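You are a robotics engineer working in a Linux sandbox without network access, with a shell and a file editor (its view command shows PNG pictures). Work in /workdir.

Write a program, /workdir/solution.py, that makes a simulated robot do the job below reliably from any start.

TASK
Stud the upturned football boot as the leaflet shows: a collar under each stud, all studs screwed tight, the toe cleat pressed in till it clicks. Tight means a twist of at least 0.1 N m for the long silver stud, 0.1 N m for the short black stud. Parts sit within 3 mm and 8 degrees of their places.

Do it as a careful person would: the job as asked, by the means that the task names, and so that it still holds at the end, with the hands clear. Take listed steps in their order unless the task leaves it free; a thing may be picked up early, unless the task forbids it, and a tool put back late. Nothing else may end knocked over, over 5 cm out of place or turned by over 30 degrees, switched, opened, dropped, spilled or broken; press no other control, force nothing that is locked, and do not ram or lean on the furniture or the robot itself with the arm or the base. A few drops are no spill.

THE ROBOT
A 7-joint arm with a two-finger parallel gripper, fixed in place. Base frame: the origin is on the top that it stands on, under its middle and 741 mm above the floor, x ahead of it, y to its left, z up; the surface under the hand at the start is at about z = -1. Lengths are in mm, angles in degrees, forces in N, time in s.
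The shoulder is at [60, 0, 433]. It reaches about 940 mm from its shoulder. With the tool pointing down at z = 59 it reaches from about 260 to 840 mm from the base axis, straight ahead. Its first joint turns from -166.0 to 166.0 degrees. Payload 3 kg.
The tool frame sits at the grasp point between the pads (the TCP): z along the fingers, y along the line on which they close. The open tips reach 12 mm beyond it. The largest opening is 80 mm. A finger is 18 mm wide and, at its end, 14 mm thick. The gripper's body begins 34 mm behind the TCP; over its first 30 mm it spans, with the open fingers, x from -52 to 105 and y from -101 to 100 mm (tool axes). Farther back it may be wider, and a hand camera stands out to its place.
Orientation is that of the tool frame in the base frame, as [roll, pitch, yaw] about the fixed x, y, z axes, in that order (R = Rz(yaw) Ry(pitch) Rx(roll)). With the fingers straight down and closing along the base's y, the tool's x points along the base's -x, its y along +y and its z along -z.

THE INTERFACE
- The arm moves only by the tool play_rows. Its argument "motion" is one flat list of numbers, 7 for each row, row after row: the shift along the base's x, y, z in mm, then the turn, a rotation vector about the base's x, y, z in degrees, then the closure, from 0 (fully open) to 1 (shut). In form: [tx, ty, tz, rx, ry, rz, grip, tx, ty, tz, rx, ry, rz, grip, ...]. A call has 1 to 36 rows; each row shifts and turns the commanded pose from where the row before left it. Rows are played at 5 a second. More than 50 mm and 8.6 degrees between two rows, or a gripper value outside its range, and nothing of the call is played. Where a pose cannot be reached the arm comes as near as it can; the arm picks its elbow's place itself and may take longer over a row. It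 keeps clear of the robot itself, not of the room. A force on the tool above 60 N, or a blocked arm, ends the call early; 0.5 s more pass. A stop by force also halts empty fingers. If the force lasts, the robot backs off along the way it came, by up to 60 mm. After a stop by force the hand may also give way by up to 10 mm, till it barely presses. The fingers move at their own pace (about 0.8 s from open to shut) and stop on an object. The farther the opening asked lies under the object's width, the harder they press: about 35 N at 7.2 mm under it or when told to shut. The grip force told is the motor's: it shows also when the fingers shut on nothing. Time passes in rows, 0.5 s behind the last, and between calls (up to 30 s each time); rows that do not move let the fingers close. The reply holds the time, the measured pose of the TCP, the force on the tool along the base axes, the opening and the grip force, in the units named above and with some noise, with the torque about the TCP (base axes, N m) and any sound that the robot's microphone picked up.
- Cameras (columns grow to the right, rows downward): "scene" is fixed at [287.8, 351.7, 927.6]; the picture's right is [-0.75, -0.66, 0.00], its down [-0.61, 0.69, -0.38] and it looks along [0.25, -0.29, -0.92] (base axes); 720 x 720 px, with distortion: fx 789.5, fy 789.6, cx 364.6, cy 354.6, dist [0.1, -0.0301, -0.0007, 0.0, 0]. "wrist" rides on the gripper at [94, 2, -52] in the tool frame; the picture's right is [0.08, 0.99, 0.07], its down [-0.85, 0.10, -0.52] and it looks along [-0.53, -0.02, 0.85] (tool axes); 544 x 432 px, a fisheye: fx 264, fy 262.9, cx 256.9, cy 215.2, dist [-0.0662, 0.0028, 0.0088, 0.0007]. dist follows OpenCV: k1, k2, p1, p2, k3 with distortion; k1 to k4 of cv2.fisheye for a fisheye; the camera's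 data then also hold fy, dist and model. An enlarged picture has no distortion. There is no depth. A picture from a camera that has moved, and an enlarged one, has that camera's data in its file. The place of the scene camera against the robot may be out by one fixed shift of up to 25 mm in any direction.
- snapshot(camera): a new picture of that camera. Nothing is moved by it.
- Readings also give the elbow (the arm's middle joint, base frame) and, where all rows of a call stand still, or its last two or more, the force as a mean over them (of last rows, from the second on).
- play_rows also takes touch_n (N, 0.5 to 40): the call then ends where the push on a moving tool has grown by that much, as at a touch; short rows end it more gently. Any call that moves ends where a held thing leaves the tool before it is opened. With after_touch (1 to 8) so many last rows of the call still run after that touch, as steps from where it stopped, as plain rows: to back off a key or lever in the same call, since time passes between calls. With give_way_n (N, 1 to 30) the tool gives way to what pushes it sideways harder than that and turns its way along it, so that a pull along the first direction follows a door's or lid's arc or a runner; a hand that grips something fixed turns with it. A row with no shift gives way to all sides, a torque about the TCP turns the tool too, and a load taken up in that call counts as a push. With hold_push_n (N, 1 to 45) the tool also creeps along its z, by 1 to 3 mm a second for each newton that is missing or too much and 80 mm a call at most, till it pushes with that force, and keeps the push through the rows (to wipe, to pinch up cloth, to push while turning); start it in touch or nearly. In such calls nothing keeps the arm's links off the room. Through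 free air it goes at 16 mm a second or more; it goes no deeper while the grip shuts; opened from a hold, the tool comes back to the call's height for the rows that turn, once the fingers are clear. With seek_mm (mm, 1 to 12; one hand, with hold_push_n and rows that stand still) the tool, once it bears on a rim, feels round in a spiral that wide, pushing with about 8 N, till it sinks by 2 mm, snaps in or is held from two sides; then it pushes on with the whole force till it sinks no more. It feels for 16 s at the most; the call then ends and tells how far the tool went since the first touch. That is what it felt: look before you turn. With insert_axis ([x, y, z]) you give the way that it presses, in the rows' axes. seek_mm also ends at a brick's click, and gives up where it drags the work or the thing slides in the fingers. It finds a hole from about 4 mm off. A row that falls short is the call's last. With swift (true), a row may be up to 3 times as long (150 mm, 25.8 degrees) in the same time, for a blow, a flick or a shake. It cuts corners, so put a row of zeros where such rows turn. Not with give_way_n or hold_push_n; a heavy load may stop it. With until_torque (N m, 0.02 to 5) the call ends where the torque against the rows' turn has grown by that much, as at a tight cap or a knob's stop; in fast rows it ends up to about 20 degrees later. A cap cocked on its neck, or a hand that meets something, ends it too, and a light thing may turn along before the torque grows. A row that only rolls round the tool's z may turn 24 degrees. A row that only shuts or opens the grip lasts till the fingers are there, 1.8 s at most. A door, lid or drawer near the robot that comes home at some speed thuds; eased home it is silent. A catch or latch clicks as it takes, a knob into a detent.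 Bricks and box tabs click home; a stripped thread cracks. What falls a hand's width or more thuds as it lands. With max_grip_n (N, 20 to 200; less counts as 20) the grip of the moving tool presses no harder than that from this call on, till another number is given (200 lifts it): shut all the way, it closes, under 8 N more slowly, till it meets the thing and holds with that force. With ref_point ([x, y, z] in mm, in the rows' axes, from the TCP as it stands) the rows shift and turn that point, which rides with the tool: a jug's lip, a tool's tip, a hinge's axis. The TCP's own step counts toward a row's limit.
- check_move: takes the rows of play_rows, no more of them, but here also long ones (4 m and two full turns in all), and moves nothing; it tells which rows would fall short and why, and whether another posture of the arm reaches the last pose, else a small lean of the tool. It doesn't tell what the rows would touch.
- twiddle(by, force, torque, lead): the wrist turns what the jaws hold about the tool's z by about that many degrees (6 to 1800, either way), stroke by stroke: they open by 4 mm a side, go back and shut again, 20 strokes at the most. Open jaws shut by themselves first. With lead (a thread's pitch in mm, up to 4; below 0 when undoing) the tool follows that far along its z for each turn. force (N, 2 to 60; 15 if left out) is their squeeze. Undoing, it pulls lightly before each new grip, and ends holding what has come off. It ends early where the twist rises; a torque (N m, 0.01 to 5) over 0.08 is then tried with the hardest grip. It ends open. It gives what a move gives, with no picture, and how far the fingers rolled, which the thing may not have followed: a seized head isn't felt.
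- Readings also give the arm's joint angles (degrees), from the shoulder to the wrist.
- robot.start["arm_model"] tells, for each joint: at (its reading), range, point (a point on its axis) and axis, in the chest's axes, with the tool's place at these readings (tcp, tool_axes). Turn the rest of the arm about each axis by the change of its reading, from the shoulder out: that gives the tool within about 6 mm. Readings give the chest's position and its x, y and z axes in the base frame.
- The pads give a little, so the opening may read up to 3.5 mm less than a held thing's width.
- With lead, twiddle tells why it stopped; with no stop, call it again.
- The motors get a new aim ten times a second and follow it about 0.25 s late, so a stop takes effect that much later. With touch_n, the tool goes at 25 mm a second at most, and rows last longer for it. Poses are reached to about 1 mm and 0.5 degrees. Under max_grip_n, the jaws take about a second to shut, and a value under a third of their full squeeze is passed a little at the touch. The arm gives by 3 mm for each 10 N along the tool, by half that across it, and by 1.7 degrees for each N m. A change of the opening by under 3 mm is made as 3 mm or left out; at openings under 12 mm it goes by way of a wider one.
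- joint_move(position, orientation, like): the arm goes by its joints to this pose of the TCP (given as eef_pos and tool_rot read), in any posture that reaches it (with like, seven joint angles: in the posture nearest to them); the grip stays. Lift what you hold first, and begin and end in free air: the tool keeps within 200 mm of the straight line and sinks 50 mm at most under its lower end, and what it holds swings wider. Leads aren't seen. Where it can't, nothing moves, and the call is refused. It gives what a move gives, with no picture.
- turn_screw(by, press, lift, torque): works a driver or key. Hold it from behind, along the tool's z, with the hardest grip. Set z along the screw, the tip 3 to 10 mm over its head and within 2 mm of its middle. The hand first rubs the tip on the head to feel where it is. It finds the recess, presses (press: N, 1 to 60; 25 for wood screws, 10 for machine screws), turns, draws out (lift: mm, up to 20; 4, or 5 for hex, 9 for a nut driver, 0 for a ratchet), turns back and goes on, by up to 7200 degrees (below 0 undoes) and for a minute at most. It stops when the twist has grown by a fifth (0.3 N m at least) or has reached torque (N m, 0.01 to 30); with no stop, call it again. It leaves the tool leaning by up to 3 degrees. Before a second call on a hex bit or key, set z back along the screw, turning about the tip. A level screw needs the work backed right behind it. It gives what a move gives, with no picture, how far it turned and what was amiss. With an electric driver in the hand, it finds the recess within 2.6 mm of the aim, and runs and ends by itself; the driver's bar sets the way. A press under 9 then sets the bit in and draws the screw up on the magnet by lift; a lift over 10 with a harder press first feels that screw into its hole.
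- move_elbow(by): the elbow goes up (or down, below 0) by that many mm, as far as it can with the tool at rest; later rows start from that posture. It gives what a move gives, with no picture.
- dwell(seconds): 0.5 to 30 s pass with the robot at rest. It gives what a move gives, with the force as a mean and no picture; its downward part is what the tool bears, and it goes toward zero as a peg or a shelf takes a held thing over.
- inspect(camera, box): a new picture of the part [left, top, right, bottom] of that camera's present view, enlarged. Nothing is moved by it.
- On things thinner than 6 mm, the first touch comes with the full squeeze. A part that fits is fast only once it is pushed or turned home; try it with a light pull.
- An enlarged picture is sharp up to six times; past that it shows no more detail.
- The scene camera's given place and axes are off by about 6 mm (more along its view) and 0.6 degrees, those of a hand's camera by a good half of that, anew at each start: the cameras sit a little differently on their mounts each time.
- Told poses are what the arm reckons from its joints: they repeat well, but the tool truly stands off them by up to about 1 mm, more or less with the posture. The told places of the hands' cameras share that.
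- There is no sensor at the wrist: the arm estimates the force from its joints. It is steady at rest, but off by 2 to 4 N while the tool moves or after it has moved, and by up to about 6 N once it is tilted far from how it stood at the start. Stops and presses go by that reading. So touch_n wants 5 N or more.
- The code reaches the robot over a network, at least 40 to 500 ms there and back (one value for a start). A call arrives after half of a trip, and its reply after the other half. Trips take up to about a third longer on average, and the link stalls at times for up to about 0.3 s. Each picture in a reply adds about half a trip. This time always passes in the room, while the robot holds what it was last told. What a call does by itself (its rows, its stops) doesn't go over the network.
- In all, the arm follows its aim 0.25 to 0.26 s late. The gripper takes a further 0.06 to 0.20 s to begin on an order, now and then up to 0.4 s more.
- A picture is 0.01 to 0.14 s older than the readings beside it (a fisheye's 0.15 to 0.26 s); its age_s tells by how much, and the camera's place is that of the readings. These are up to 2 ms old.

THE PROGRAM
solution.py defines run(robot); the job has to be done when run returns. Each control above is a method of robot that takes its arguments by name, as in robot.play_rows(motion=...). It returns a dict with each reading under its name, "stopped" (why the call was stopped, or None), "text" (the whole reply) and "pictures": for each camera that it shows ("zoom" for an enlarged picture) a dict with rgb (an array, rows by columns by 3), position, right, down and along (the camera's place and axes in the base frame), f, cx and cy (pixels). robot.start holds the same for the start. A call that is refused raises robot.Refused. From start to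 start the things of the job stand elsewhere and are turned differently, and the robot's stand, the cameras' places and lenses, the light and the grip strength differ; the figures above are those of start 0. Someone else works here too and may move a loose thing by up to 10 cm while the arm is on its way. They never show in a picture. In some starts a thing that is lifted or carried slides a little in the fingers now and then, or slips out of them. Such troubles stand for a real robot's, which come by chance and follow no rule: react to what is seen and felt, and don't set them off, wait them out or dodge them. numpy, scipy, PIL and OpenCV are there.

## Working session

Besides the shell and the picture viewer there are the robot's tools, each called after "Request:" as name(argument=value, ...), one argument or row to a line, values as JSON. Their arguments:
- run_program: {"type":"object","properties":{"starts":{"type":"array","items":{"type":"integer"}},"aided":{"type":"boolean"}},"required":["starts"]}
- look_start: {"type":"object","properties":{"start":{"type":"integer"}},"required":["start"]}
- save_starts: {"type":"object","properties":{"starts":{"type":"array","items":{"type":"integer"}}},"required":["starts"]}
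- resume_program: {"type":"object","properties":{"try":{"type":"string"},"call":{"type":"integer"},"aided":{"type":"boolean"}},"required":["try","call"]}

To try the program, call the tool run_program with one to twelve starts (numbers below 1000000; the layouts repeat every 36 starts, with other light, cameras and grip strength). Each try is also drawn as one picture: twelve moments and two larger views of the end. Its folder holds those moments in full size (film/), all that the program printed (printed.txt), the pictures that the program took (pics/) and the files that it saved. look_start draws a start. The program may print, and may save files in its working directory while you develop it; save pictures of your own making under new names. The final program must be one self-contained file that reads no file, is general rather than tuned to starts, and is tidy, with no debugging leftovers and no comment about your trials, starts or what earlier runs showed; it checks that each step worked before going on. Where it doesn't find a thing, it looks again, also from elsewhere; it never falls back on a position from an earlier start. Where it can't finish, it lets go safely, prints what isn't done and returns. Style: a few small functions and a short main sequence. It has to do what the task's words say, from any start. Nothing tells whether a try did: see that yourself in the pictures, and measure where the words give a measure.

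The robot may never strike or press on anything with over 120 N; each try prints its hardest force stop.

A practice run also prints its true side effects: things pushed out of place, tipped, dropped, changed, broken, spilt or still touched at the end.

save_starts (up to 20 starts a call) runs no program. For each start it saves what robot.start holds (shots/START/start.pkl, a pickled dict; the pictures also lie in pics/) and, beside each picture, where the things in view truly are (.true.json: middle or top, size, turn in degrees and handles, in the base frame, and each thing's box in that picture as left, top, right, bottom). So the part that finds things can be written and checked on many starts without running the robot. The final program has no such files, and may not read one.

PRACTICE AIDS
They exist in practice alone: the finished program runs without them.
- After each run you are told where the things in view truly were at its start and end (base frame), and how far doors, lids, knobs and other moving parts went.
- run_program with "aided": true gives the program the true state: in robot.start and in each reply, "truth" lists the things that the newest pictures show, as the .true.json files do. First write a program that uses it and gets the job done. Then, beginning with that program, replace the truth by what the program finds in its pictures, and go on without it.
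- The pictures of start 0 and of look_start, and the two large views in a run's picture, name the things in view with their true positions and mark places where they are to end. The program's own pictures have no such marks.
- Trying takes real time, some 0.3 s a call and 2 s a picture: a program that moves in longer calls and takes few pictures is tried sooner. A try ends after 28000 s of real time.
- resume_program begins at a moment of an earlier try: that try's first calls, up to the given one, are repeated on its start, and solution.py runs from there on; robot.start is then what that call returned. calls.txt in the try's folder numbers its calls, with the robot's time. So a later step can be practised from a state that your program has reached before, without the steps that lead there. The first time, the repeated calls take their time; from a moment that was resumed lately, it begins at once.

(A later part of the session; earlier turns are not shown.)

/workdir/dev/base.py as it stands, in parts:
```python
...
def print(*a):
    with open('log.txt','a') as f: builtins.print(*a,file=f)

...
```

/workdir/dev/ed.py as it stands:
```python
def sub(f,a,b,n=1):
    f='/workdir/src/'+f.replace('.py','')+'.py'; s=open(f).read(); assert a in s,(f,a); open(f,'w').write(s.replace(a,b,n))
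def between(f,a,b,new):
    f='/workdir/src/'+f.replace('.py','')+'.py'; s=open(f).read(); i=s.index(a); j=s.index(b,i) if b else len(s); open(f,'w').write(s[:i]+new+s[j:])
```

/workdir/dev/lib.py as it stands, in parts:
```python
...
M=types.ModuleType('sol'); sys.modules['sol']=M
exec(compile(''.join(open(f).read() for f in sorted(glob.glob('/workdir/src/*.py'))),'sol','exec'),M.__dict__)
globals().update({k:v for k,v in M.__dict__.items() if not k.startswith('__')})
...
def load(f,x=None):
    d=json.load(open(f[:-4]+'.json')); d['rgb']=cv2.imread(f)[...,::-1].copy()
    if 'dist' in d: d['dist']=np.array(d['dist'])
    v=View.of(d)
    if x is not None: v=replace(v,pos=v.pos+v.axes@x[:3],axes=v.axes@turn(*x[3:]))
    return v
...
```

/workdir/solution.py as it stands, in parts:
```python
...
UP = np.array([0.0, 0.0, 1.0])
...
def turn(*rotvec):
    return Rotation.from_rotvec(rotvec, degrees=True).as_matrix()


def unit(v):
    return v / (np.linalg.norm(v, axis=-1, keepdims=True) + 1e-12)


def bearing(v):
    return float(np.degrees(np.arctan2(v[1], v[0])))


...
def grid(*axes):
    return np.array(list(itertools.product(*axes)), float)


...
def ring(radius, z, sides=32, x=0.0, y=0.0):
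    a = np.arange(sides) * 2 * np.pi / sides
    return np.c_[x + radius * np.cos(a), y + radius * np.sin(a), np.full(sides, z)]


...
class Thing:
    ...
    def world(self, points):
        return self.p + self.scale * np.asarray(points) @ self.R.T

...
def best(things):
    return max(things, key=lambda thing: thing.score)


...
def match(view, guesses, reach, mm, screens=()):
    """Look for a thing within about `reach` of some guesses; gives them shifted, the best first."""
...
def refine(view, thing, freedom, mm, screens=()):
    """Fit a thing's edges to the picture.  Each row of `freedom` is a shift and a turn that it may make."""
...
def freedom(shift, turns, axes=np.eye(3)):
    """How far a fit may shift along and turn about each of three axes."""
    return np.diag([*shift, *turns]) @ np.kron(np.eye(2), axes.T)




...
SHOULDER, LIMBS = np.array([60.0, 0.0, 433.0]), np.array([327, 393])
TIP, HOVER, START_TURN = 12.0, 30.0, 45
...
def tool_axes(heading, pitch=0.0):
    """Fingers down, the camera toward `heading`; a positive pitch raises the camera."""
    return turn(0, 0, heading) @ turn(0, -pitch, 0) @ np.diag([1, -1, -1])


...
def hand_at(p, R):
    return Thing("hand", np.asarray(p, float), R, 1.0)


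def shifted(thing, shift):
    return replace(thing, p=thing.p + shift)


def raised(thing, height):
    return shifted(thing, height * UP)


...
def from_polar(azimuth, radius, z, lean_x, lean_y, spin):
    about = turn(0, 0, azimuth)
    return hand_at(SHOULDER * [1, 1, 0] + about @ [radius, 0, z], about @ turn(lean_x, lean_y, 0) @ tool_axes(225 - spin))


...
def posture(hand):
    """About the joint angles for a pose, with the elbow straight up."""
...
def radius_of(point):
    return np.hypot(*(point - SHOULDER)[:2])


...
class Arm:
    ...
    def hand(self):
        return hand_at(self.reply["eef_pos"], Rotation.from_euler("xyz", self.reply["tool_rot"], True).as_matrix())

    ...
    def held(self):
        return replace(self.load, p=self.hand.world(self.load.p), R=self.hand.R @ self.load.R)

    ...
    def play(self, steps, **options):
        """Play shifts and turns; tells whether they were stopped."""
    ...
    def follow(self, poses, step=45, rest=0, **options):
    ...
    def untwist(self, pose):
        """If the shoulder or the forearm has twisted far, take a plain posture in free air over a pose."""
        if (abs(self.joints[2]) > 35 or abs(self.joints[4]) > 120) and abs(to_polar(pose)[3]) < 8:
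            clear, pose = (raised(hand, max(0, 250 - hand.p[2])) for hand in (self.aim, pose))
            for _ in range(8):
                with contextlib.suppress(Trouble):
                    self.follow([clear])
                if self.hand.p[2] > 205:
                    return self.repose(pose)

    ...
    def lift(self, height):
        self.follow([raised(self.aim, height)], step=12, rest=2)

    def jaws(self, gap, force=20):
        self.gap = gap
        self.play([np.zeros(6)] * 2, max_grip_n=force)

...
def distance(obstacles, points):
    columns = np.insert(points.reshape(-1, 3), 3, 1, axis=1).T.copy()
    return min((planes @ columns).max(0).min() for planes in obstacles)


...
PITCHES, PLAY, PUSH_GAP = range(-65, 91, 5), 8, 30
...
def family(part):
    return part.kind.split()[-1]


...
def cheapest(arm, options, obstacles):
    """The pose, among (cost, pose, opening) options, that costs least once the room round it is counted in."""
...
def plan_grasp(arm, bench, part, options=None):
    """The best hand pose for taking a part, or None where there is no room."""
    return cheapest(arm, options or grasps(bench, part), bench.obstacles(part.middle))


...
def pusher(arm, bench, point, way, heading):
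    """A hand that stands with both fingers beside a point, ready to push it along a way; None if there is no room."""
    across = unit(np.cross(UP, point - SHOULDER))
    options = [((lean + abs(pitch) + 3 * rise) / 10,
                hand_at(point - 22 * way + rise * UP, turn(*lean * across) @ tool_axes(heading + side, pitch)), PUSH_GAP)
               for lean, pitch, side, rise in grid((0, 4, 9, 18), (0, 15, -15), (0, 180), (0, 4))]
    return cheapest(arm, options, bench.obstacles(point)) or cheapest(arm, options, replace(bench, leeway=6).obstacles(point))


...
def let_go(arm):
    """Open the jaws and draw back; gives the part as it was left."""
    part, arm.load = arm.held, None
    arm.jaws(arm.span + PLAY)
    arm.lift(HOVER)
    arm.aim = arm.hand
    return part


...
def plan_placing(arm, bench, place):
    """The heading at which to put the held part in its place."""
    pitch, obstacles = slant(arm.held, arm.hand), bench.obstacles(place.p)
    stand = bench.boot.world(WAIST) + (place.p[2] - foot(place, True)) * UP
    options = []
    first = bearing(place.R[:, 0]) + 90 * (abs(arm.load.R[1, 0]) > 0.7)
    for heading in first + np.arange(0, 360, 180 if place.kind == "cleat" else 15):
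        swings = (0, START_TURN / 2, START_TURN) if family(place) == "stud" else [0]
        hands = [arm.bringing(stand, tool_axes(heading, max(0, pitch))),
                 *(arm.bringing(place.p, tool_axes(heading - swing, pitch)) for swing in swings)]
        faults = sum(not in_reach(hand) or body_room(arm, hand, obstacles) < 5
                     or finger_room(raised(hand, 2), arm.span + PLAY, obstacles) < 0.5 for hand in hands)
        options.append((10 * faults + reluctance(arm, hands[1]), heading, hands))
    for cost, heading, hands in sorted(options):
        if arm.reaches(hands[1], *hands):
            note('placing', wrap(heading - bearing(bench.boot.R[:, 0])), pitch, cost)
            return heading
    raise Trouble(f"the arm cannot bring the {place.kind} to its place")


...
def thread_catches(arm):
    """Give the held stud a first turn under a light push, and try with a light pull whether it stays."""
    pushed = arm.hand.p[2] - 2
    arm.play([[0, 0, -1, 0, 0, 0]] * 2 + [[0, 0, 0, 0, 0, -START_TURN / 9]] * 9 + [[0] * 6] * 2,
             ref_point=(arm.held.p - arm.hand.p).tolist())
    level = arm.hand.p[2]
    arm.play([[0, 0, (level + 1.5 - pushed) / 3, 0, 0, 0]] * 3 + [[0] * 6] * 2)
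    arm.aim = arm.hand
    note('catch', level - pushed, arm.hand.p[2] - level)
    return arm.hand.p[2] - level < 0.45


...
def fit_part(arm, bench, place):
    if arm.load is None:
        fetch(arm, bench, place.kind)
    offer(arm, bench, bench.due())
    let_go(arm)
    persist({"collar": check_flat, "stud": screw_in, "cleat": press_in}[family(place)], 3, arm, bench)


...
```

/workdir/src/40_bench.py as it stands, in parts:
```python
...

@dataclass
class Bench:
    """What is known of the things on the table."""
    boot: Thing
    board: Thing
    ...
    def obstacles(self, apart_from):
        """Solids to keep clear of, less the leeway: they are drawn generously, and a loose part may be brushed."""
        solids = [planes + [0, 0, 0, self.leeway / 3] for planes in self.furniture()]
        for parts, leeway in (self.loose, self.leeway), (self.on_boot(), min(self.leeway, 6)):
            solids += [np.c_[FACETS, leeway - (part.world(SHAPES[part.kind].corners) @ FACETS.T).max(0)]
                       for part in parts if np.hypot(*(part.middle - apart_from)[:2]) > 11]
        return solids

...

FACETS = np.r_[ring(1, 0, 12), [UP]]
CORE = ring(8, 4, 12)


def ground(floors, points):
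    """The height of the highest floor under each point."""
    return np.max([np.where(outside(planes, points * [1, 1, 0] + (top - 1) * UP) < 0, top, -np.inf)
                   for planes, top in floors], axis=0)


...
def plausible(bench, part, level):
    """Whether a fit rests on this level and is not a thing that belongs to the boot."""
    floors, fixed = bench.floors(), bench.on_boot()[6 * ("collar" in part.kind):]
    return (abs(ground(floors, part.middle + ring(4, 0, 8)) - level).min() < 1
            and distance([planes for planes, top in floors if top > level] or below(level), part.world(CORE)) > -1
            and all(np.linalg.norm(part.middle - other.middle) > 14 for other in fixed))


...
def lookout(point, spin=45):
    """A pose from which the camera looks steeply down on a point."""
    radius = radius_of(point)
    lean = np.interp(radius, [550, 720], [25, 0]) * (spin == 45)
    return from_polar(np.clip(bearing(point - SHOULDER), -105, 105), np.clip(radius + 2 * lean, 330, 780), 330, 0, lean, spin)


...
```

```bash
cd /workdir/dev; cp -r ../src ../dev/src_039; cat > e10.py <<'E'
from ed import *
sub('70_fit','''    arm.play([[0, 0, -1, 0, 0, 0]] * 2 + [[0, 0, 0, 0, 0, -START_TURN / 9]] * 9 + [[0] * 6] * 2,
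             ref_point=(arm.held.p - arm.hand.p).tolist())
''','''    with contextlib.suppress(Trouble):  # a part of the turn may do
        arm.play([[0, 0, -1, 0, 0, 0]] * 2 + [[0, 0, 0, 0, 0, -START_TURN / 9]] * 9 + [[0] * 6] * 2,
                 ref_point=(arm.held.p - arm.hand.p).tolist())
''')
sub('60_fetch','''    arm.jaws(arm.span + PLAY)
    arm.lift(HOVER)
    arm.aim = arm.hand
    return part
''','''    arm.jaws(arm.span + PLAY)
    with contextlib.suppress(Trouble):  # the part is where it belongs, however far the hand has come
        arm.lift(HOVER)
    arm.aim = arm.hand
''')
sub('60_fetch','''    """Open the jaws and draw back; gives the part as it was left."""
    part, arm.load = arm.held, None
''','''    arm.load = None
''')
sub('80_main','"cleat": press_in}[family(place)], 3, arm, bench)','"cleat": press_in}[family(place)], 4, arm, bench)')
sub('25_arm','''            for _ in range(8):
                with contextlib.suppress(Trouble):
                    self.follow([clear])
''','''            for outward in np.outer([0, 0, 0, 0, 20, 40, 70, 100], unit((clear.p - SHOULDER) * [1, 1, 0])):
                with contextlib.suppress(Trouble):
                    self.follow([shifted(clear, outward)])
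''')
E
python3 e10.py; cd ..; grep -n "let_go" src/*.py
cat > mkfinal.py <<'E'
import glob,re,ast
s=''.join(open(f).read() for f in sorted(glob.glob('/workdir/src/*.py')))
out=[l for l in s.split('\n') if not re.match(r'\s*(note\(|show\(|keep\(|before = )',l)]
s=re.sub(r'\n{4,}','\n\n\n','\n'.join(out)).rstrip()+'\n'
assert not re.search(r'\b(note|show|keep)\(',s)
t=ast.parse(s)
used={n.id for n in ast.walk(t) if isinstance(n,ast.Name) and isinstance(n.ctx,ast.Load)}|{n.attr for n in ast.walk(t) if isinstance(n,ast.Attribute) and isinstance(n.ctx,ast.Load)}
for n in ast.walk(t):
    if isinstance(n,(ast.FunctionDef,ast.ClassDef)) and n.name not in used: print('unused def',n.name)
    if isinstance(n,ast.Name) and isinstance(n.ctx,ast.Store) and n.id not in used and n.id!='_': print('unused name',n.id)
    if isinstance(n,ast.FunctionDef):
        L={m.id for m in ast.walk(n) if isinstance(m,ast.Name) and isinstance(m.ctx,ast.Load)}
        S={m.id for m in ast.walk(n) if isinstance(m,ast.Name) and isinstance(m.ctx,ast.Store)}|{a.arg for a in n.args.args}
        if S-L-{'_','self'}: print('unused local',n.name,S-L-{'_'})
print('longest',max(map(len,s.split('\n'))),'lines',s.count('\n'),'over 120:',sum(len(l)>120 for l in s.split('\n')))
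open('/workdir/solution.py','w').write(s)
E
python3 mkfinal.py; awk 'length>120{print FILENAME": "length": "$0}' src/*.py | grep -v -E "note\(|keep\("; python3 -c "
import json,glob
for t in json.load(open(glob.glob('shots/0/pics/*scene.true.json')[0])): print(t)" 2>&1 | cut -c1-200 | head -30
```

```text
src/60_fetch.py:139:def let_go(arm):
src/60_fetch.py:161:            let_go(arm)
src/60_fetch.py:199:    let_go(arm)
src/80_main.py:44:    let_go(arm)
unused local plan_placing {'cost'}
unused local press_in {'bench'}
unused def __init__
unused def __init__
longest 127 lines 1513 over 120: 10
src/25_arm.py: 122:     return hand_at(SHOULDER * [1, 1, 0] + about @ [radius, 0, z], about @ turn(lean_x, lean_y, 0) @ tool_axes(225 - spin))
src/40_bench.py: 121:             fits.append(replace(part, score=(part.score - 0.005 * lean) * (1 if plausible(bench, part, level) else 0.3)))
src/40_bench.py: 124:     return best(refine(view, fit, freedom([3, 3, 0], [0, 0, 1]), 1.2) for fit in [board, *match(view, turned, 80, 2.5)[:3]])
src/40_bench.py: 126:     return from_polar(np.clip(bearing(point - SHOULDER), -105, 105), np.clip(radius + 2 * lean, 330, 780), 330, 0, lean, spin)
src/40_bench.py: 122:     for i, (x, y) in enumerate([(30, 130), (210, 0), (-230, 100), (-280, -40), (0, -140), (0, 0), (300, -180), (330, 100),
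src/50_room.py: 122:     return min(distance(obstacles, hand.world(arm.skin)), distance(obstacles, links) - 65, distance(obstacles, head) - 56)
src/50_room.py: 123:     return all(43 < q[3] < 171 and q[5] > -30 and abs(q[6] + 45) < spin for q in map(posture, (hand, raised(hand, HOVER))))
src/60_fetch.py: 121:                 hand_at(point - 22 * way + rise * UP, turn(*lean * across) @ tool_axes(heading + side, pitch)), PUSH_GAP)
src/60_fetch.py: 126:     return cheapest(arm, options, bench.obstacles(point)) or cheapest(arm, options, replace(bench, leeway=6).obstacles(point))
src/60_fetch.py: 127:         return plan_grasp(arm, moved, shifted(part, along), [(cost, shifted(hand, along), gap) for cost, hand, gap in options])
time_s
things
```

```bash
cd /workdir/dev; cat > e11.py <<'E'
from ed import *
sub('25_arm','''    return hand_at(SHOULDER * [1, 1, 0] + about @ [radius, 0, z], about @ turn(lean_x, lean_y, 0) @ tool_axes(225 - spin))
''','''    return hand_at(SHOULDER * [1, 1, 0] + about @ [radius, 0, z],
                   about @ turn(lean_x, lean_y, 0) @ tool_axes(225 - spin))
''')
sub('40_bench','''            fits.append(replace(part, score=(part.score - 0.005 * lean) * (1 if plausible(bench, part, level) else 0.3)))
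''','''            credit = 1 if plausible(bench, part, level) else 0.3
            fits.append(replace(part, score=(part.score - 0.005 * lean) * credit))
''')
sub('40_bench','''    return best(refine(view, fit, freedom([3, 3, 0], [0, 0, 1]), 1.2) for fit in [board, *match(view, turned, 80, 2.5)[:3]])
''','''    fits = [board, *match(view, turned, 80, 2.5)[:3]]
    return best(refine(view, fit, freedom([3, 3, 0], [0, 0, 1]), 1.2) for fit in fits)
''')
sub('40_bench','''    radius = radius_of(point)
''','''    azimuth, radius = np.clip(bearing(point - SHOULDER), -105, 105), radius_of(point)
''')
sub('40_bench','from_polar(np.clip(bearing(point - SHOULDER), -105, 105), np.clip(radius','from_polar(azimuth, np.clip(radius')
sub('40_bench','''    for i, (x, y) in enumerate([(30, 130), (210, 0), (-230, 100), (-280, -40), (0, -140), (0, 0), (300, -180), (330, 100),
                                (-450, 100), (-450, -180), (-150, -330), (150, -330), (480, -40)]):
''','''    for i, (x, y) in enumerate(SURVEY):
''')
sub('40_bench','''

@dataclass
class Bench''','''SURVEY = [(30, 130), (210, 0), (-230, 100), (-280, -40), (0, -140), (0, 0), (300, -180), (330, 100),
          (-450, 100), (-450, -180), (-150, -330), (150, -330), (480, -40)]  # where to look, in the board's frame
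FACETS = np.r_[ring(1, 0, 12), [UP]]
CORE = ring(8, 4, 12)


@dataclass
class Bench''')
sub('40_bench','''FACETS = np.r_[ring(1, 0, 12), [UP]]
CORE = ring(8, 4, 12)


def ground''','def ground')
sub('50_room','''    return min(distance(obstacles, hand.world(arm.skin)), distance(obstacles, links) - 65, distance(obstacles, head) - 56)
''','''    return min(distance(obstacles, hand.world(arm.skin)), distance(obstacles, links) - 65,
               distance(obstacles, head) - 56)
''')
sub('50_room','''    return all(43 < q[3] < 171 and q[5] > -30 and abs(q[6] + 45) < spin for q in map(posture, (hand, raised(hand, HOVER))))
''','''    postures = posture(hand), posture(raised(hand, HOVER))
    return all(43 < q[3] < 171 and q[5] > -30 and abs(q[6] + 45) < spin for q in postures)
''')
sub('60_fetch','''    options = [((lean + abs(pitch) + 3 * rise) / 10,
                hand_at(point - 22 * way + rise * UP, turn(*lean * across) @ tool_axes(heading + side, pitch)), PUSH_GAP)
               for lean, pitch, side, rise in grid((0, 4, 9, 18), (0, 15, -15), (0, 180), (0, 4))]
    return cheapest(arm, options, bench.obstacles(point)) or cheapest(arm, options, replace(bench, leeway=6).obstacles(point))
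''','''    options = []
    for lean, pitch, side, rise in grid((0, 4, 9, 18), (0, 15, -15), (0, 180), (0, 4)):
        hand = hand_at(point - 22 * way + rise * UP, turn(*lean * across) @ tool_axes(heading + side, pitch))
        options.append(((lean + abs(pitch) + 3 * rise) / 10, hand, PUSH_GAP))
    return (cheapest(arm, options, bench.obstacles(point))
            or cheapest(arm, options, replace(bench, leeway=6).obstacles(point)))
''')
sub('60_fetch','''        return plan_grasp(arm, moved, shifted(part, along), [(cost, shifted(hand, along), gap) for cost, hand, gap in options])
''','''        return plan_grasp(arm, moved, shifted(part, along),
                          [(cost, shifted(hand, along), gap) for cost, hand, gap in options])
''')
sub('70_fit','''    for cost, heading, hands in sorted(options):''','''    for _, heading, hands in sorted(options):''')
sub('70_fit',"pitch, cost)","pitch, _)")
E
python3 e11.py; cd ..; python3 mkfinal.py; sed -n 1,22p src/40_bench.py; python3 -c "import solution"; grep -n "#" solution.py | grep -v -- "-----" | cut -c1-170
```

```text
unused local press_in {'bench'}
unused def __init__
unused def __init__
longest 120 lines 1520 over 120: 0


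# ---------------------------------------------------------------- the bench and its loose parts

ROBOT_FOOT = [grid((-170, 147), (-116, 216), (55, 102)), lathe((95, 100), (85, 520), sides=12, x=SHOULDER[0])]
LEAFLET = np.array([(x, y, z) for x in (-210, 210) for y, z in ((0, 0), (0, 3), (151, 265), (193, 0))])
WALL = grid((-1500, 1500), (170, 900), (0, 1500))
TINTS = {"blue collar": (-0.2, 0.5, -0.4), "orange collar": (0.72, -0.6, -0.5), "black stud": (0.1, -0.05, -0.9),
         "silver stud": (0.12, -0.05, -0.2), "cleat": (0, 0, 0.1)}
SURVEY = [(30, 130), (210, 0), (-230, 100), (-280, -40), (0, -140), (0, 0), (300, -180), (330, 100),
          (-450, 100), (-450, -180), (-150, -330), (150, -330), (480, -40)]  # where to look, in the board's frame
FACETS = np.r_[ring(1, 0, 12), [UP]]
CORE = ring(8, 4, 12)


@dataclass
class Bench:
    """What is known of the things on the table."""
    boot: Thing
    board: Thing
    leaflet: Thing
    white: np.ndarray
282:# The boot's frame lies in the sole, x toward the toe.  A part's frame lies in the face that it sits on.
327:TORQUE, PRESS = 0.2, 48  # N m on a stud, N on the cleat
647:          (-450, 100), (-450, -180), (-150, -330), (150, -330), (480, -40)]  # where to look, in the board's frame
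1190:    with contextlib.suppress(Trouble):  # the part is where it belongs, however far the hand has come
1332:    firm = held.kind == "cleat"  # its flat sides do not turn between the pads
1374:    with contextlib.suppress(Trouble):  # a part of the turn may do
```

Request:
run_program(
  starts=[200,201,202,203,204,205,206,207,208,209,210,211],
)

```text
start 200: the program ran to its end; ended at 2098 s after 614 calls; force stops 1, the hardest at 60 N; side effects: none; picture: runs/040_start200/film.png
truly, at the start (base frame, mm): blue stud collar middle [393.0, 664.0, -3.0], turned 62.0 degrees; blue stud collar middle [315.0, 613.0, 10.0], turned 144.0 degrees; orange stud collar middle [326.0, 541.0, 10.0], turned -120.0 degrees; orange stud collar middle [391.0, 269.0, 10.0], turned 133.0 degrees; orange stud collar middle [298.0, 712.0, -3.0], turned -169.0 degrees; orange stud collar middle [395.0, 387.0, 10.0], turned -12.0 degrees; long silver stud middle [277.0, 127.0, 24.0], turned -56.0 degrees; long silver stud middle [324.0, 125.0, 24.0], turned 91.0 degrees; short black stud middle [280.0, 174.0, 22.0], turned -41.0 degrees; short black stud middle [327.0, 172.0, 22.0], turned -57.0 degrees; short black stud middle [230.0, 130.0, 22.0], turned 40.0 degrees; short black stud middle [233.0, 177.0, 22.0], turned -174.0 degrees; white toe cleat middle [217.0, 584.0, 21.0], turned 87.0 degrees
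truly, at the end (base frame, mm): blue stud collar middle [250.0, 459.0, 124.0], turned 45.0 degrees; blue stud collar middle [291.0, 455.0, 124.0], turned 143.0 degrees; orange stud collar middle [291.0, 336.0, 124.0], turned -129.0 degrees; orange stud collar middle [226.0, 290.0, 124.0], turned 125.0 degrees; orange stud collar middle [284.0, 286.0, 124.0], turned -171.0 degrees; orange stud collar middle [233.0, 341.0, 124.0], turned -12.0 degrees; long silver stud middle [250.0, 459.0, 133.0], turned 82.0 degrees; long silver stud middle [291.0, 455.0, 133.0], turned -114.0 degrees; short black stud middle [226.0, 290.0, 131.0], turned 148.0 degrees; short black stud middle [283.0, 285.0, 131.0], turned 82.0 degrees; short black stud middle [233.0, 341.0, 131.0], turned -15.0 degrees; short black stud middle [290.0, 336.0, 131.0], turned 48.0 degrees; white toe cleat middle [249.0, 251.0, 121.0], turned -94.0 degrees; football boot stand middle [263.0, 365.0, 66.0], turned -95.0 degrees; studding board middle [291.0, 364.0, 6.0], turned -93.0 degrees; studding leaflet middle [565.0, 417.0, 126.0], turned -97.0 degrees

start 201: the program ran to its end; ended at 2007 s after 630 calls; force stops 0; side effects: none; picture: runs/040_start201/film.png
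truly, at the start (base frame, mm): blue stud collar middle [652.0, 253.0, 13.0], turned 132.0 degrees; blue stud collar middle [582.0, 338.0, 13.0], turned -76.0 degrees; orange stud collar middle [577.0, 70.0, 2.0], turned 115.0 degrees; orange stud collar middle [749.0, 257.0, 2.0], turned -56.0 degrees; orange stud collar middle [702.0, 425.0, 2.0], turned 40.0 degrees; orange stud collar middle [727.0, 206.0, 2.0], turned 27.0 degrees; long silver stud middle [369.0, 1.0, 27.0], turned 106.0 degrees; long silver stud middle [338.0, 32.0, 27.0], turned 32.0 degrees; short black stud middle [307.0, 62.0, 25.0], turned -7.0 degrees; short black stud middle [307.0, 1.0, 25.0], turned 4.0 degrees; short black stud middle [276.0, 31.0, 25.0], turned 74.0 degrees; short black stud middle [338.0, -30.0, 25.0], turned -3.0 degrees; white toe cleat middle [543.0, 354.0, 24.0], turned -136.0 degrees; studding leaflet middle [653.0, -34.0, 131.0], turned -135.0 degrees; football boot stand middle [461.0, 156.0, 65.0], turned -135.0 degrees; studding board middle [461.0, 156.0, 11.0], turned -135.0 degrees
truly, at the end (base frame, mm): blue stud collar middle [486.0, 249.0, 119.0], turned 159.0 degrees; blue stud collar middle [514.0, 222.0, 119.0], turned -69.0 degrees; orange stud collar middle [405.0, 175.0, 119.0], turned 114.0 degrees; orange stud collar middle [408.0, 106.0, 119.0], turned -63.0 degrees; orange stud collar middle [443.0, 138.0, 119.0], turned 52.0 degrees; orange stud collar middle [370.0, 143.0, 119.0], turned 163.0 degrees; long silver stud middle [486.0, 249.0, 127.0], turned 113.0 degrees; long silver stud middle [513.0, 222.0, 127.0], turned 24.0 degrees; short black stud middle [370.0, 143.0, 125.0], turned 169.0 degrees; short black stud middle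 [443.0, 138.0, 125.0], turned 19.0 degrees; short black stud middle [405.0, 175.0, 125.0], turned -116.0 degrees; short black stud middle [408.0, 106.0, 125.0], turned -20.0 degrees; white toe cleat middle [363.0, 102.0, 117.0], turned 46.0 degrees; football boot stand middle [440.0, 175.0, 65.0], turned -134.0 degrees; studding board middle [461.0, 156.0, 11.0], turned -135.0 degrees; studding leaflet middle [653.0, -34.0, 131.0], turned -135.0 degrees

start 202: the program ran to its end; ended at 2310 s after 704 calls; force stops 0; side effects: none; picture: runs/040_start202/film.png
truly, at the start (base frame, mm): blue stud collar middle [379.0, 288.0, 14.0], turned -151.0 degrees; blue stud collar middle [552.0, 461.0, 14.0], turned 180.0 degrees; orange stud collar middle [493.0, 446.0, 14.0], turned 29.0 degrees; orange stud collar middle [339.0, 340.0, 14.0], turned 28.0 degrees; orange stud collar middle [243.0, 268.0, 2.0], turned -174.0 degrees; orange stud collar middle [437.0, 457.0, 14.0], turned 119.0 degrees; long silver stud middle [763.0, 344.0, 30.0], turned 35.0 degrees; long silver stud middle [808.0, 394.0, 30.0], turned 70.0 degrees; short black stud middle [811.0, 346.0, 27.0], turned -75.0 degrees; short black stud middle [766.0, 296.0, 27.0], turned -135.0 degrees; short black stud middle [814.0, 298.0, 27.0], turned 3.0 degrees; short black stud middle [761.0, 391.0, 27.0], turned -75.0 degrees; white toe cleat middle [357.0, 232.0, 26.0], turned -177.0 degrees; blue work t-shirt middle [82.0, 427.0, 41.0], its own corners (two of the hem, then the upper outer ends) [[95.0, 334.0, 1.0], [62.0, 437.0, -1.0], [215.0, 354.0, 10.0], [26.0, 355.0, -1.0]], the middle of its top edge [108.0, 539.0, 2.0], 12% lying open; studding leaflet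 middle [509.0, 602.0, 130.0], turned 4.0 degrees
truly, at the end (base frame, mm): blue stud collar middle [479.0, 345.0, 131.0], turned -148.0 degrees; blue stud collar middle [483.0, 304.0, 131.0], turned -179.0 degrees; orange stud collar middle [650.0, 367.0, 131.0], turned 39.0 degrees; orange stud collar middle [604.0, 308.0, 131.0], turned 22.0 degrees; orange stud collar middle [598.0, 366.0, 131.0], turned 171.0 degrees; orange stud collar middle [656.0, 309.0, 131.0], turned -166.0 degrees; long silver stud middle [479.0, 345.0, 140.0], turned 113.0 degrees; long silver stud middle [483.0, 304.0, 140.0], turned 142.0 degrees; short black stud middle [650.0, 368.0, 138.0], turned 0.0 degrees; short black stud middle [598.0, 366.0, 138.0], turned -41.0 degrees; short black stud middle [604.0, 307.0, 138.0], turned 105.0 degrees; short black stud middle [656.0, 309.0, 138.0], turned 7.0 degrees; white toe cleat middle [691.0, 339.0, 128.0], turned -175.0 degrees; football boot stand middle [574.0, 333.0, 72.0], turned 5.0 degrees; studding board middle [549.0, 321.0, 11.0], turned 3.0 degrees; studding leaflet middle [509.0, 602.0, 130.0], turned 4.0 degrees

start 203: the program ran to its end; ended at 2092 s after 637 calls; force stops 0; side effects: none; picture: runs/040_start203/film.png
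truly, at the start (base frame, mm): blue stud collar middle [710.0, 377.0, 9.0], turned 14.0 degrees; orange stud collar middle [705.0, 308.0, -2.0], turned -146.0 degrees; orange stud collar middle [726.0, 423.0, -2.0], turned 68.0 degrees; orange stud collar middle [697.0, 517.0, -2.0], turned 23.0 degrees; orange stud collar middle [565.0, 217.0, 9.0], turned -104.0 degrees; long silver stud middle [364.0, 123.0, 23.0], turned -93.0 degrees; long silver stud middle [331.0, 150.0, 23.0], turned 142.0 degrees; short black stud middle [398.0, 95.0, 21.0], turned 84.0 degrees; short black stud middle [337.0, 89.0, 21.0], turned 23.0 degrees; short black stud middle [303.0, 117.0, 21.0], turned -23.0 degrees; short black stud middle [370.0, 61.0, 21.0], turned 19.0 degrees; white toe cleat middle [540.0, 463.0, 20.0], turned 51.0 degrees; football boot stand middle [476.0, 258.0, 62.0], turned -129.0 degrees; studding board middle [476.0, 258.0, 7.0], turned -129.0 degrees; studding leaflet middle [625.0, 31.0, 127.0], turned -128.0 degrees
truly, at the end (base frame, mm): blue stud collar middle [501.0, 335.0, 116.0], turned 22.0 degrees; blue stud collar middle [533.0, 315.0, 116.0], turned -161.0 degrees; orange stud collar middle [482.0, 217.0, 116.0], turned -147.0 degrees; orange stud collar middle [455.0, 178.0, 116.0], turned 72.0 degrees; orange stud collar middle [410.0, 206.0, 115.0], turned -27.0 degrees; orange stud collar middle [437.0, 245.0, 116.0], turned -97.0 degrees; long silver stud middle [501.0, 335.0, 123.0], turned -47.0 degrees; long silver stud middle [533.0, 315.0, 123.0], turned 167.0 degrees; short black stud middle [437.0, 245.0, 122.0], turned 123.0 degrees; short black stud middle [482.0, 217.0, 122.0], turned 53.0 degrees; short black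 stud middle [410.0, 206.0, 122.0], turned 26.0 degrees; short black stud middle [455.0, 178.0, 122.0], turned 59.0 degrees; white toe cleat middle [412.0, 164.0, 113.0], turned 58.0 degrees; football boot stand middle [472.0, 252.0, 62.0], turned -122.0 degrees; studding board middle [476.0, 258.0, 7.0], turned -129.0 degrees; studding leaflet middle [625.0, 31.0, 127.0], turned -128.0 degrees

start 204: the program ran to its end; ended at 2119 s after 537 calls; force stops 0; side effects: none; picture: runs/040_start204/film.png
truly, at the start (base frame, mm): blue stud collar middle [786.0, 208.0, 13.0], turned -179.0 degrees; blue stud collar middle [698.0, 96.0, 13.0], turned -87.0 degrees; orange stud collar middle [780.0, 148.0, 2.0], turned 151.0 degrees; orange stud collar middle [711.0, 228.0, 13.0], turned -74.0 degrees; orange stud collar middle [703.0, 314.0, 13.0], turned 54.0 degrees; orange stud collar middle [735.0, 202.0, 13.0], turned 28.0 degrees; long silver stud middle [383.0, 32.0, 26.0], turned 55.0 degrees; long silver stud middle [440.0, -32.0, 26.0], turned -102.0 degrees; short black stud middle [412.0, 0.0, 25.0], turned 160.0 degrees; short black stud middle [408.0, -60.0, 25.0], turned 15.0 degrees; short black stud middle [351.0, 4.0, 25.0], turned -138.0 degrees; short black stud middle [380.0, -28.0, 25.0], turned -63.0 degrees; white toe cleat middle [633.0, 303.0, 23.0], turned 40.0 degrees; studding leaflet middle [651.0, -152.0, 131.0], turned -138.0 degrees; football boot stand middle [540.0, 115.0, 64.0], turned -138.0 degrees; studding board middle [540.0, 115.0, 10.0], turned -138.0 degrees
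truly, at the end (base frame, mm): blue stud collar middle [615.0, 156.0, 117.0], turned -178.0 degrees; blue stud collar middle [590.0, 183.0, 117.0], turned -86.0 degrees; orange stud collar middle [469.0, 87.0, 117.0], turned 160.0 degrees; orange stud collar middle [540.0, 78.0, 117.0], turned -69.0 degrees; orange stud collar middle [505.0, 116.0, 117.0], turned 54.0 degrees; orange stud collar middle [504.0, 48.0, 117.0], turned 21.0 degrees; long silver stud middle [615.0, 156.0, 125.0], turned 12.0 degrees; long silver stud middle [590.0, 183.0, 125.0], turned -150.0 degrees; short black stud middle [504.0, 48.0, 123.0], turned 101.0 degrees; short black stud middle [505.0, 116.0, 123.0], turned -31.0 degrees; short black stud middle [469.0, 87.0, 123.0], turned 163.0 degrees; short black stud middle [540.0, 77.0, 123.0], turned -91.0 degrees; white toe cleat middle [460.0, 47.0, 114.0], turned 41.0 degrees; football boot stand middle [540.0, 114.0, 64.0], turned -138.0 degrees; studding board middle [540.0, 114.0, 10.0], turned -138.0 degrees; studding leaflet middle [651.0, -152.0, 131.0], turned -138.0 degrees

start 205: the program ran to its end; ended at 2205 s after 667 calls; force stops 0; side effects: none; picture: runs/040_start205/film.png
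truly, at the start (base frame, mm): blue stud collar middle [762.0, -273.0, 11.0], turned 53.0 degrees; orange stud collar middle [596.0, -280.0, 11.0], turned 91.0 degrees; orange stud collar middle [741.0, -139.0, 11.0], turned -74.0 degrees; orange stud collar middle [783.0, -103.0, 11.0], turned -114.0 degrees; orange stud collar middle [644.0, -314.0, -2.0], turned -174.0 degrees; long silver stud middle [322.0, -249.0, 26.0], turned 124.0 degrees; long silver stud middle [274.0, -255.0, 26.0], turned 160.0 degrees; short black stud middle [316.0, -202.0, 24.0], turned 36.0 degrees; short black stud middle [268.0, -208.0, 24.0], turned 14.0 degrees; short black stud middle [263.0, -160.0, 24.0], turned -96.0 degrees; short black stud middle [310.0, -154.0, 24.0], turned -47.0 degrees; white toe cleat middle [714.0, -64.0, 22.0], turned 7.0 degrees; football boot stand middle [507.0, -178.0, 68.0], turned -173.0 degrees; studding leaflet middle [539.0, -453.0, 127.0], turned -174.0 degrees; studding board middle [507.0, -178.0, 7.0], turned -173.0 degrees
truly, at the end (base frame, mm): blue stud collar middle [593.0, -118.0, 127.0], turned 60.0 degrees; blue stud collar middle [598.0, -160.0, 127.0], turned 59.0 degrees; orange stud collar middle [471.0, -126.0, 127.0], turned -1.0 degrees; orange stud collar middle [480.0, -184.0, 127.0], turned -73.0 degrees; orange stud collar middle [427.0, -187.0, 127.0], turned -106.0 degrees; orange stud collar middle [419.0, -130.0, 127.0], turned -179.0 degrees; long silver stud middle [593.0, -118.0, 136.0], turned -179.0 degrees; long silver stud middle [598.0, -160.0, 136.0], turned -122.0 degrees; short black stud middle [427.0, -188.0, 134.0], turned 87.0 degrees; short black stud middle [479.0, -184.0, 134.0], turned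 135.0 degrees; short black stud middle [472.0, -126.0, 134.0], turned -17.0 degrees; short black stud middle [420.0, -130.0, 134.0], turned 27.0 degrees; white toe cleat middle [386.0, -160.0, 124.0], turned 7.0 degrees; football boot stand middle [502.0, -151.0, 68.0], turned -173.0 degrees; studding board middle [507.0, -179.0, 7.0], turned -173.0 degrees; studding leaflet middle [539.0, -453.0, 127.0], turned -174.0 degrees

start 206: the program ran to its end; ended at 1834 s after 574 calls; force stops 0; side effects: none; picture: runs/040_start206/film.png
truly, at the start (base frame, mm): blue stud collar middle [336.0, 331.0, 7.0], turned 14.0 degrees; blue stud collar middle [341.0, 248.0, 7.0], turned -131.0 degrees; orange stud collar middle [273.0, 302.0, 7.0], turned 118.0 degrees; orange stud collar middle [284.0, 344.0, 7.0], turned 0.0 degrees; orange stud collar middle [177.0, 231.0, -6.0], turned -105.0 degrees; orange stud collar middle [465.0, 365.0, 7.0], turned 158.0 degrees; long silver stud middle [706.0, 213.0, 21.0], turned -128.0 degrees; long silver stud middle [706.0, 306.0, 21.0], turned -61.0 degrees; short black stud middle [706.0, 260.0, 19.0], turned -136.0 degrees; short black stud middle [753.0, 259.0, 19.0], turned 29.0 degrees; short black stud middle [753.0, 213.0, 19.0], turned -164.0 degrees; short black stud middle [753.0, 306.0, 19.0], turned -149.0 degrees; white toe cleat middle [304.0, 173.0, 18.0], turned -3.0 degrees; football boot stand middle [517.0, 260.0, 63.0], turned 0.0 degrees
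truly, at the end (base frame, mm): blue stud collar middle [424.0, 261.0, 121.0], turned 10.0 degrees; blue stud collar middle [427.0, 221.0, 121.0], turned -127.0 degrees; orange stud collar middle [593.0, 277.0, 121.0], turned 122.0 degrees; orange stud collar middle [545.0, 220.0, 121.0], turned 2.0 degrees; orange stud collar middle [542.0, 276.0, 121.0], turned -105.0 degrees; orange stud collar middle [596.0, 219.0, 121.0], turned -161.0 degrees; long silver stud middle [424.0, 261.0, 129.0], turned -180.0 degrees; long silver stud middle [426.0, 221.0, 129.0], turned -106.0 degrees; short black stud middle [542.0, 276.0, 127.0], turned 165.0 degrees; short black stud middle [545.0, 219.0, 127.0], turned -21.0 degrees; short black stud middle [593.0, 276.0, 127.0], turned 135.0 degrees; short black stud middle [596.0, 219.0, 127.0], turned 150.0 degrees; white toe cleat middle [631.0, 247.0, 118.0], turned 3.0 degrees; football boot stand middle [517.0, 246.0, 63.0], turned 3.0 degrees; studding board middle [518.0, 246.0, 4.0], turned 3.0 degrees; studding leaflet middle [424.0, 519.0, 123.0], turned 2.0 degrees

start 207: the program ran to its end; ended at 2128 s after 567 calls; force stops 0; side effects: none; picture: runs/040_start207/film.png
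truly, at the start (base frame, mm): blue stud collar middle [651.0, 232.0, 12.0], turned -26.0 degrees; blue stud collar middle [566.0, 1.0, 12.0], turned 61.0 degrees; orange stud collar middle [654.0, 71.0, 12.0], turned 154.0 degrees; orange stud collar middle [707.0, 205.0, 12.0], turned 130.0 degrees; orange stud collar middle [663.0, 294.0, 12.0], turned -50.0 degrees; orange stud collar middle [654.0, 149.0, 12.0], turned -120.0 degrees; long silver stud middle [337.0, -84.0, 26.0], turned -104.0 degrees; long silver stud middle [336.0, -20.0, 26.0], turned 18.0 degrees; short black stud middle [368.0, -52.0, 24.0], turned -157.0 degrees; short black stud middle [401.0, -83.0, 24.0], turned 16.0 degrees; short black stud middle [305.0, -53.0, 24.0], turned 126.0 degrees; short black stud middle [369.0, -116.0, 24.0], turned -66.0 degrees; white toe cleat middle [579.0, 283.0, 22.0], turned 46.0 degrees; football boot stand middle [495.0, 78.0, 65.0], turned -134.0 degrees; studding board middle [495.0, 78.0, 9.0], turned -134.0 degrees
truly, at the end (base frame, mm): blue stud collar middle [549.0, 145.0, 121.0], turned -27.0 degrees; blue stud collar middle [522.0, 172.0, 121.0], turned 53.0 degrees; orange stud collar middle [401.0, 63.0, 121.0], turned 175.0 degrees; orange stud collar middle [439.0, 26.0, 121.0], turned 129.0 degrees; orange stud collar middle [437.0, 97.0, 121.0], turned -52.0 degrees; orange stud collar middle [476.0, 59.0, 121.0], turned -120.0 degrees; long silver stud middle [549.0, 145.0, 129.0], turned -109.0 degrees; long silver stud middle [521.0, 173.0, 129.0], turned 6.0 degrees; short black stud middle [400.0, 64.0, 128.0], turned -166.0 degrees; short black stud middle [437.0, 97.0, 128.0], turned 9.0 degrees; short black stud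 middle [439.0, 25.0, 128.0], turned 120.0 degrees; short black stud middle [476.0, 58.0, 128.0], turned -67.0 degrees; white toe cleat middle [393.0, 21.0, 119.0], turned -133.0 degrees; football boot stand middle [473.0, 96.0, 65.0], turned -135.0 degrees; studding board middle [495.0, 77.0, 9.0], turned -134.0 degrees; studding leaflet middle [691.0, -107.0, 129.0], turned -134.0 degrees

start 208: the program ran to its end; ended at 1722 s after 539 calls; force stops 0; side effects: none; picture: runs/040_start208/film.png
truly, at the start (base frame, mm): blue stud collar middle [281.0, 409.0, 13.0], turned 153.0 degrees; blue stud collar middle [494.0, 418.0, 2.0], turned -44.0 degrees; orange stud collar middle [322.0, 265.0, 13.0], turned -76.0 degrees; orange stud collar middle [246.0, 375.0, 2.0], turned 29.0 degrees; orange stud collar middle [233.0, 278.0, 2.0], turned 51.0 degrees; orange stud collar middle [337.0, 433.0, 2.0], turned 44.0 degrees; long silver stud middle [743.0, 251.0, 27.0], turned -146.0 degrees; long silver stud middle [700.0, 256.0, 27.0], turned -76.0 degrees; short black stud middle [748.0, 295.0, 25.0], turned 37.0 degrees; short black stud middle [704.0, 300.0, 25.0], turned 142.0 degrees; short black stud middle [739.0, 208.0, 25.0], turned -118.0 degrees; short black stud middle [695.0, 212.0, 25.0], turned -126.0 degrees; white toe cleat middle [316.0, 213.0, 23.0], turned 174.0 degrees; football boot stand middle [524.0, 274.0, 65.0], turned -6.0 degrees; studding board middle [524.0, 274.0, 10.0], turned -6.0 degrees
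truly, at the end (base frame, mm): blue stud collar middle [440.0, 296.0, 120.0], turned 155.0 degrees; blue stud collar middle [438.0, 257.0, 120.0], turned -36.0 degrees; orange stud collar middle [551.0, 297.0, 120.0], turned -74.0 degrees; orange stud collar middle [598.0, 292.0, 120.0], turned 31.0 degrees; orange stud collar middle [595.0, 239.0, 120.0], turned 45.0 degrees; orange stud collar middle [548.0, 244.0, 120.0], turned 54.0 degrees; long silver stud middle [438.0, 257.0, 128.0], turned -176.0 degrees; long silver stud middle [440.0, 296.0, 128.0], turned -105.0 degrees; short black stud middle [548.0, 244.0, 126.0], turned 2.0 degrees; short black stud middle [595.0, 238.0, 126.0], turned 117.0 degrees; short black stud middle [598.0, 292.0, 126.0], turned -153.0 degrees; short black stud middle [551.0, 297.0, 126.0], turned -165.0 degrees; white toe cleat middle [631.0, 260.0, 117.0], turned 176.0 degrees; football boot stand middle [525.0, 271.0, 65.0], turned -3.0 degrees; studding board middle [525.0, 273.0, 10.0], turned -6.0 degrees; studding leaflet middle [569.0, 541.0, 130.0], turned -5.0 degrees

start 209: the program ran to its end; ended at 2312 s after 601 calls; force stops 0; side effects: none; picture: runs/040_start209/film.png
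truly, at the start (base frame, mm): blue stud collar middle [472.0, -430.0, 16.0], turned -57.0 degrees; blue stud collar middle [546.0, -371.0, 16.0], turned 142.0 degrees; orange stud collar middle [576.0, -438.0, 16.0], turned 118.0 degrees; orange stud collar middle [611.0, -389.0, 16.0], turned 134.0 degrees; orange stud collar middle [651.0, -300.0, 16.0], turned 73.0 degrees; orange stud collar middle [522.0, -413.0, 16.0], turned -43.0 degrees; long silver stud middle [111.0, -337.0, 31.0], turned -114.0 degrees; short black stud middle [116.0, -287.0, 29.0], turned 158.0 degrees; short black stud middle [164.0, -292.0, 29.0], turned 175.0 degrees; short black stud middle [119.0, -239.0, 29.0], turned 94.0 degrees; short black stud middle [169.0, -243.0, 29.0], turned 134.0 degrees; white toe cleat middle [593.0, -237.0, 28.0], turned -5.0 degrees; football boot stand middle [367.0, -308.0, 75.0], turned 175.0 degrees; studding board middle [362.0, -308.0, 13.0], turned 175.0 degrees
truly, at the end (base frame, mm): blue stud collar middle [466.0, -268.0, 136.0], turned -12.0 degrees; blue stud collar middle [461.0, -311.0, 136.0], turned 131.0 degrees; orange stud collar middle [338.0, -310.0, 136.0], turned 97.0 degrees; orange stud collar middle [343.0, -250.0, 136.0], turned 134.0 degrees; orange stud collar middle [290.0, -243.0, 136.0], turned 71.0 degrees; orange stud collar middle [285.0, -303.0, 136.0], turned -33.0 degrees; long silver stud middle [462.0, -311.0, 145.0], turned -86.0 degrees; long silver stud middle [466.0, -269.0, 145.0], turned -133.0 degrees; short black stud middle [338.0, -310.0, 143.0], turned 165.0 degrees; short black stud middle [343.0, -250.0, 143.0], turned -168.0 degrees; short black stud middle [285.0, -302.0, 143.0],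 turned 81.0 degrees; short black stud middle [290.0, -243.0, 143.0], turned 152.0 degrees; white toe cleat middle [249.0, -266.0, 133.0], turned 176.0 degrees; football boot stand middle [368.0, -281.0, 75.0], turned 175.0 degrees; studding board middle [362.0, -308.0, 13.0], turned 175.0 degrees; studding leaflet middle [372.0, -569.0, 132.0], turned 174.0 degrees

start 210: the program ran to its end; ended at 2305 s after 639 calls; force stops 0; side effects: none; picture: runs/040_start210/film.png
truly, at the start (base frame, mm): blue stud collar middle [373.0, 689.0, 13.0], turned 40.0 degrees; blue stud collar middle [440.0, 648.0, 0.0], turned -51.0 degrees; orange stud collar middle [396.0, 412.0, 13.0], turned -157.0 degrees; orange stud collar middle [309.0, 659.0, 13.0], turned -32.0 degrees; orange stud collar middle [270.0, 766.0, 0.0], turned 51.0 degrees; orange stud collar middle [412.0, 547.0, 13.0], turned 122.0 degrees; long silver stud middle [239.0, 178.0, 28.0], turned 163.0 degrees; long silver stud middle [287.0, 226.0, 28.0], turned 134.0 degrees; short black stud middle [239.0, 226.0, 26.0], turned -179.0 degrees; short black stud middle [335.0, 226.0, 26.0], turned -90.0 degrees; short black stud middle [287.0, 178.0, 26.0], turned 116.0 degrees; short black stud middle [335.0, 178.0, 26.0], turned -90.0 degrees; white toe cleat middle [197.0, 637.0, 24.0], turned 90.0 degrees; studding leaflet middle [542.0, 406.0, 129.0], turned -88.0 degrees; football boot stand middle [286.0, 419.0, 70.0], turned -90.0 degrees; studding board middle [286.0, 419.0, 10.0], turned -90.0 degrees
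truly, at the end (base frame, mm): blue stud collar middle [281.0, 512.0, 129.0], turned 41.0 degrees; blue stud collar middle [239.0, 512.0, 129.0], turned -28.0 degrees; orange stud collar middle [227.0, 340.0, 129.0], turned -163.0 degrees; orange stud collar middle [289.0, 391.0, 129.0], turned -32.0 degrees; orange stud collar middle [231.0, 392.0, 129.0], turned 30.0 degrees; orange stud collar middle [286.0, 340.0, 129.0], turned 123.0 degrees; long silver stud middle [238.0, 512.0, 138.0], turned 133.0 degrees; long silver stud middle [280.0, 512.0, 138.0], turned 58.0 degrees; short black stud middle [228.0, 339.0, 136.0], turned 164.0 degrees; short black stud middle [286.0, 339.0, 136.0], turned -154.0 degrees; short black stud middle [289.0, 391.0, 136.0], turned 71.0 degrees; short black stud middle [231.0, 391.0, 136.0], turned -153.0 degrees; white toe cleat middle [254.0, 302.0, 126.0], turned 90.0 degrees; football boot stand middle [259.0, 418.0, 70.0], turned -90.0 degrees; studding board middle [287.0, 419.0, 10.0], turned -90.0 degrees; studding leaflet middle [542.0, 406.0, 129.0], turned -88.0 degrees

start 211: the program ran to its end; ended at 2078 s after 614 calls; force stops 0; side effects: none; picture: runs/040_start211/film.png
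truly, at the start (base frame, mm): blue stud collar middle [693.0, -235.0, 9.0], turned -32.0 degrees; blue stud collar middle [617.0, -202.0, 9.0], turned -43.0 degrees; orange stud collar middle [434.0, -332.0, -3.0], turned -96.0 degrees; orange stud collar middle [704.0, -283.0, 9.0], turned -145.0 degrees; orange stud collar middle [796.0, -169.0, -3.0], turned -108.0 degrees; orange stud collar middle [574.0, -277.0, 9.0], turned -156.0 degrees; long silver stud middle [272.0, -236.0, 23.0], turned -102.0 degrees; long silver stud middle [225.0, -146.0, 23.0], turned -10.0 degrees; short black stud middle [271.0, -191.0, 21.0], turned 130.0 degrees; short black stud middle [226.0, -191.0, 21.0], turned -162.0 degrees; short black stud middle [271.0, -145.0, 21.0], turned -57.0 degrees; short black stud middle [226.0, -237.0, 21.0], turned 102.0 degrees; white toe cleat middle [661.0, -103.0, 20.0], turned -174.0 degrees; orange buffing cloth middle [26.0, -319.0, 8.0], its own corners [[46.0, -268.0, -6.0], [-8.0, -206.0, 5.0], [60.0, -420.0, -6.0], [129.0, -376.0, -6.0]], 30% lying open; studding leaflet middle [525.0, -463.0, 126.0], turned 179.0 degrees; football boot stand middle [454.0, -189.0, 63.0], turned -179.0 degrees
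truly, at the end (base frame, mm): blue stud collar middle [539.0, -155.0, 120.0], turned -21.0 degrees; blue stud collar middle [540.0, -194.0, 120.0], turned -41.0 degrees; orange stud collar middle [375.0, -151.0, 120.0], turned -111.0 degrees; orange stud collar middle [424.0, -152.0, 120.0], turned -151.0 degrees; orange stud collar middle [377.0, -206.0, 120.0], turned -95.0 degrees; orange stud collar middle [426.0, -207.0, 120.0], turned -169.0 degrees; long silver stud middle [540.0, -194.0, 128.0], turned 21.0 degrees; long silver stud middle [539.0, -154.0, 128.0], turned -116.0 degrees; short black stud middle [424.0, -151.0, 126.0], turned -105.0 degrees; short black stud middle [426.0, -207.0, 126.0], turned -2.0 degrees; short black stud middle [377.0, -206.0, 126.0], turned 117.0 degrees; short black stud middle [375.0, -150.0, 126.0], turned -106.0 degrees; white toe cleat middle [340.0, -176.0, 117.0], turned 1.0 degrees; football boot stand middle [451.0, -177.0, 63.0], turned -178.0 degrees; studding board middle [454.0, -189.0, 6.0], turned -179.0 degrees; studding leaflet middle [525.0, -463.0, 126.0], turned 179.0 degrees
```

```bash
cd /workdir; cp solution.py dev/final_040.py; wc -c runs/040_*/printed.txt; ls runs/040_start200; grep -n -i twiddle runs/040_start200/calls.txt | head -12 | cut -c1-260; grep -n -i -E "force|stop" runs/040_start200/calls.txt | head -5 | cut -c1-260; tail -5 runs/040_start200/calls.txt | cut -c1-260
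```

```text
0 runs/040_start200/printed.txt
0 runs/040_start201/printed.txt
0 runs/040_start202/printed.txt
0 runs/040_start203/printed.txt
0 runs/040_start204/printed.txt
0 runs/040_start205/printed.txt
0 runs/040_start206/printed.txt
0 runs/040_start207/printed.txt
0 runs/040_start208/printed.txt
0 runs/040_start209/printed.txt
0 runs/040_start210/printed.txt
0 runs/040_start211/printed.txt
0 total
calls.txt
film
film.png
pics
printed.txt
solution.py
175:175 602.8 s twiddle
182:182 674.9 s twiddle
189:189 698.9 s twiddle
227:227 822.1 s twiddle
234:234 895.3 s twiddle
241:241 920.8 s twiddle
404:404 1277.4 s twiddle
411:411 1349.8 s twiddle
418:418 1374.9 s twiddle
450:450 1492.2 s twiddle
457:457 1564.4 s twiddle
464:464 1589.6 s twiddle
610 2089.8 s play_rows
611 2091.5 s play_rows
612 2093.8 s play_rows
613 2096.8 s play_rows
614 2098.1 s play_rows
```

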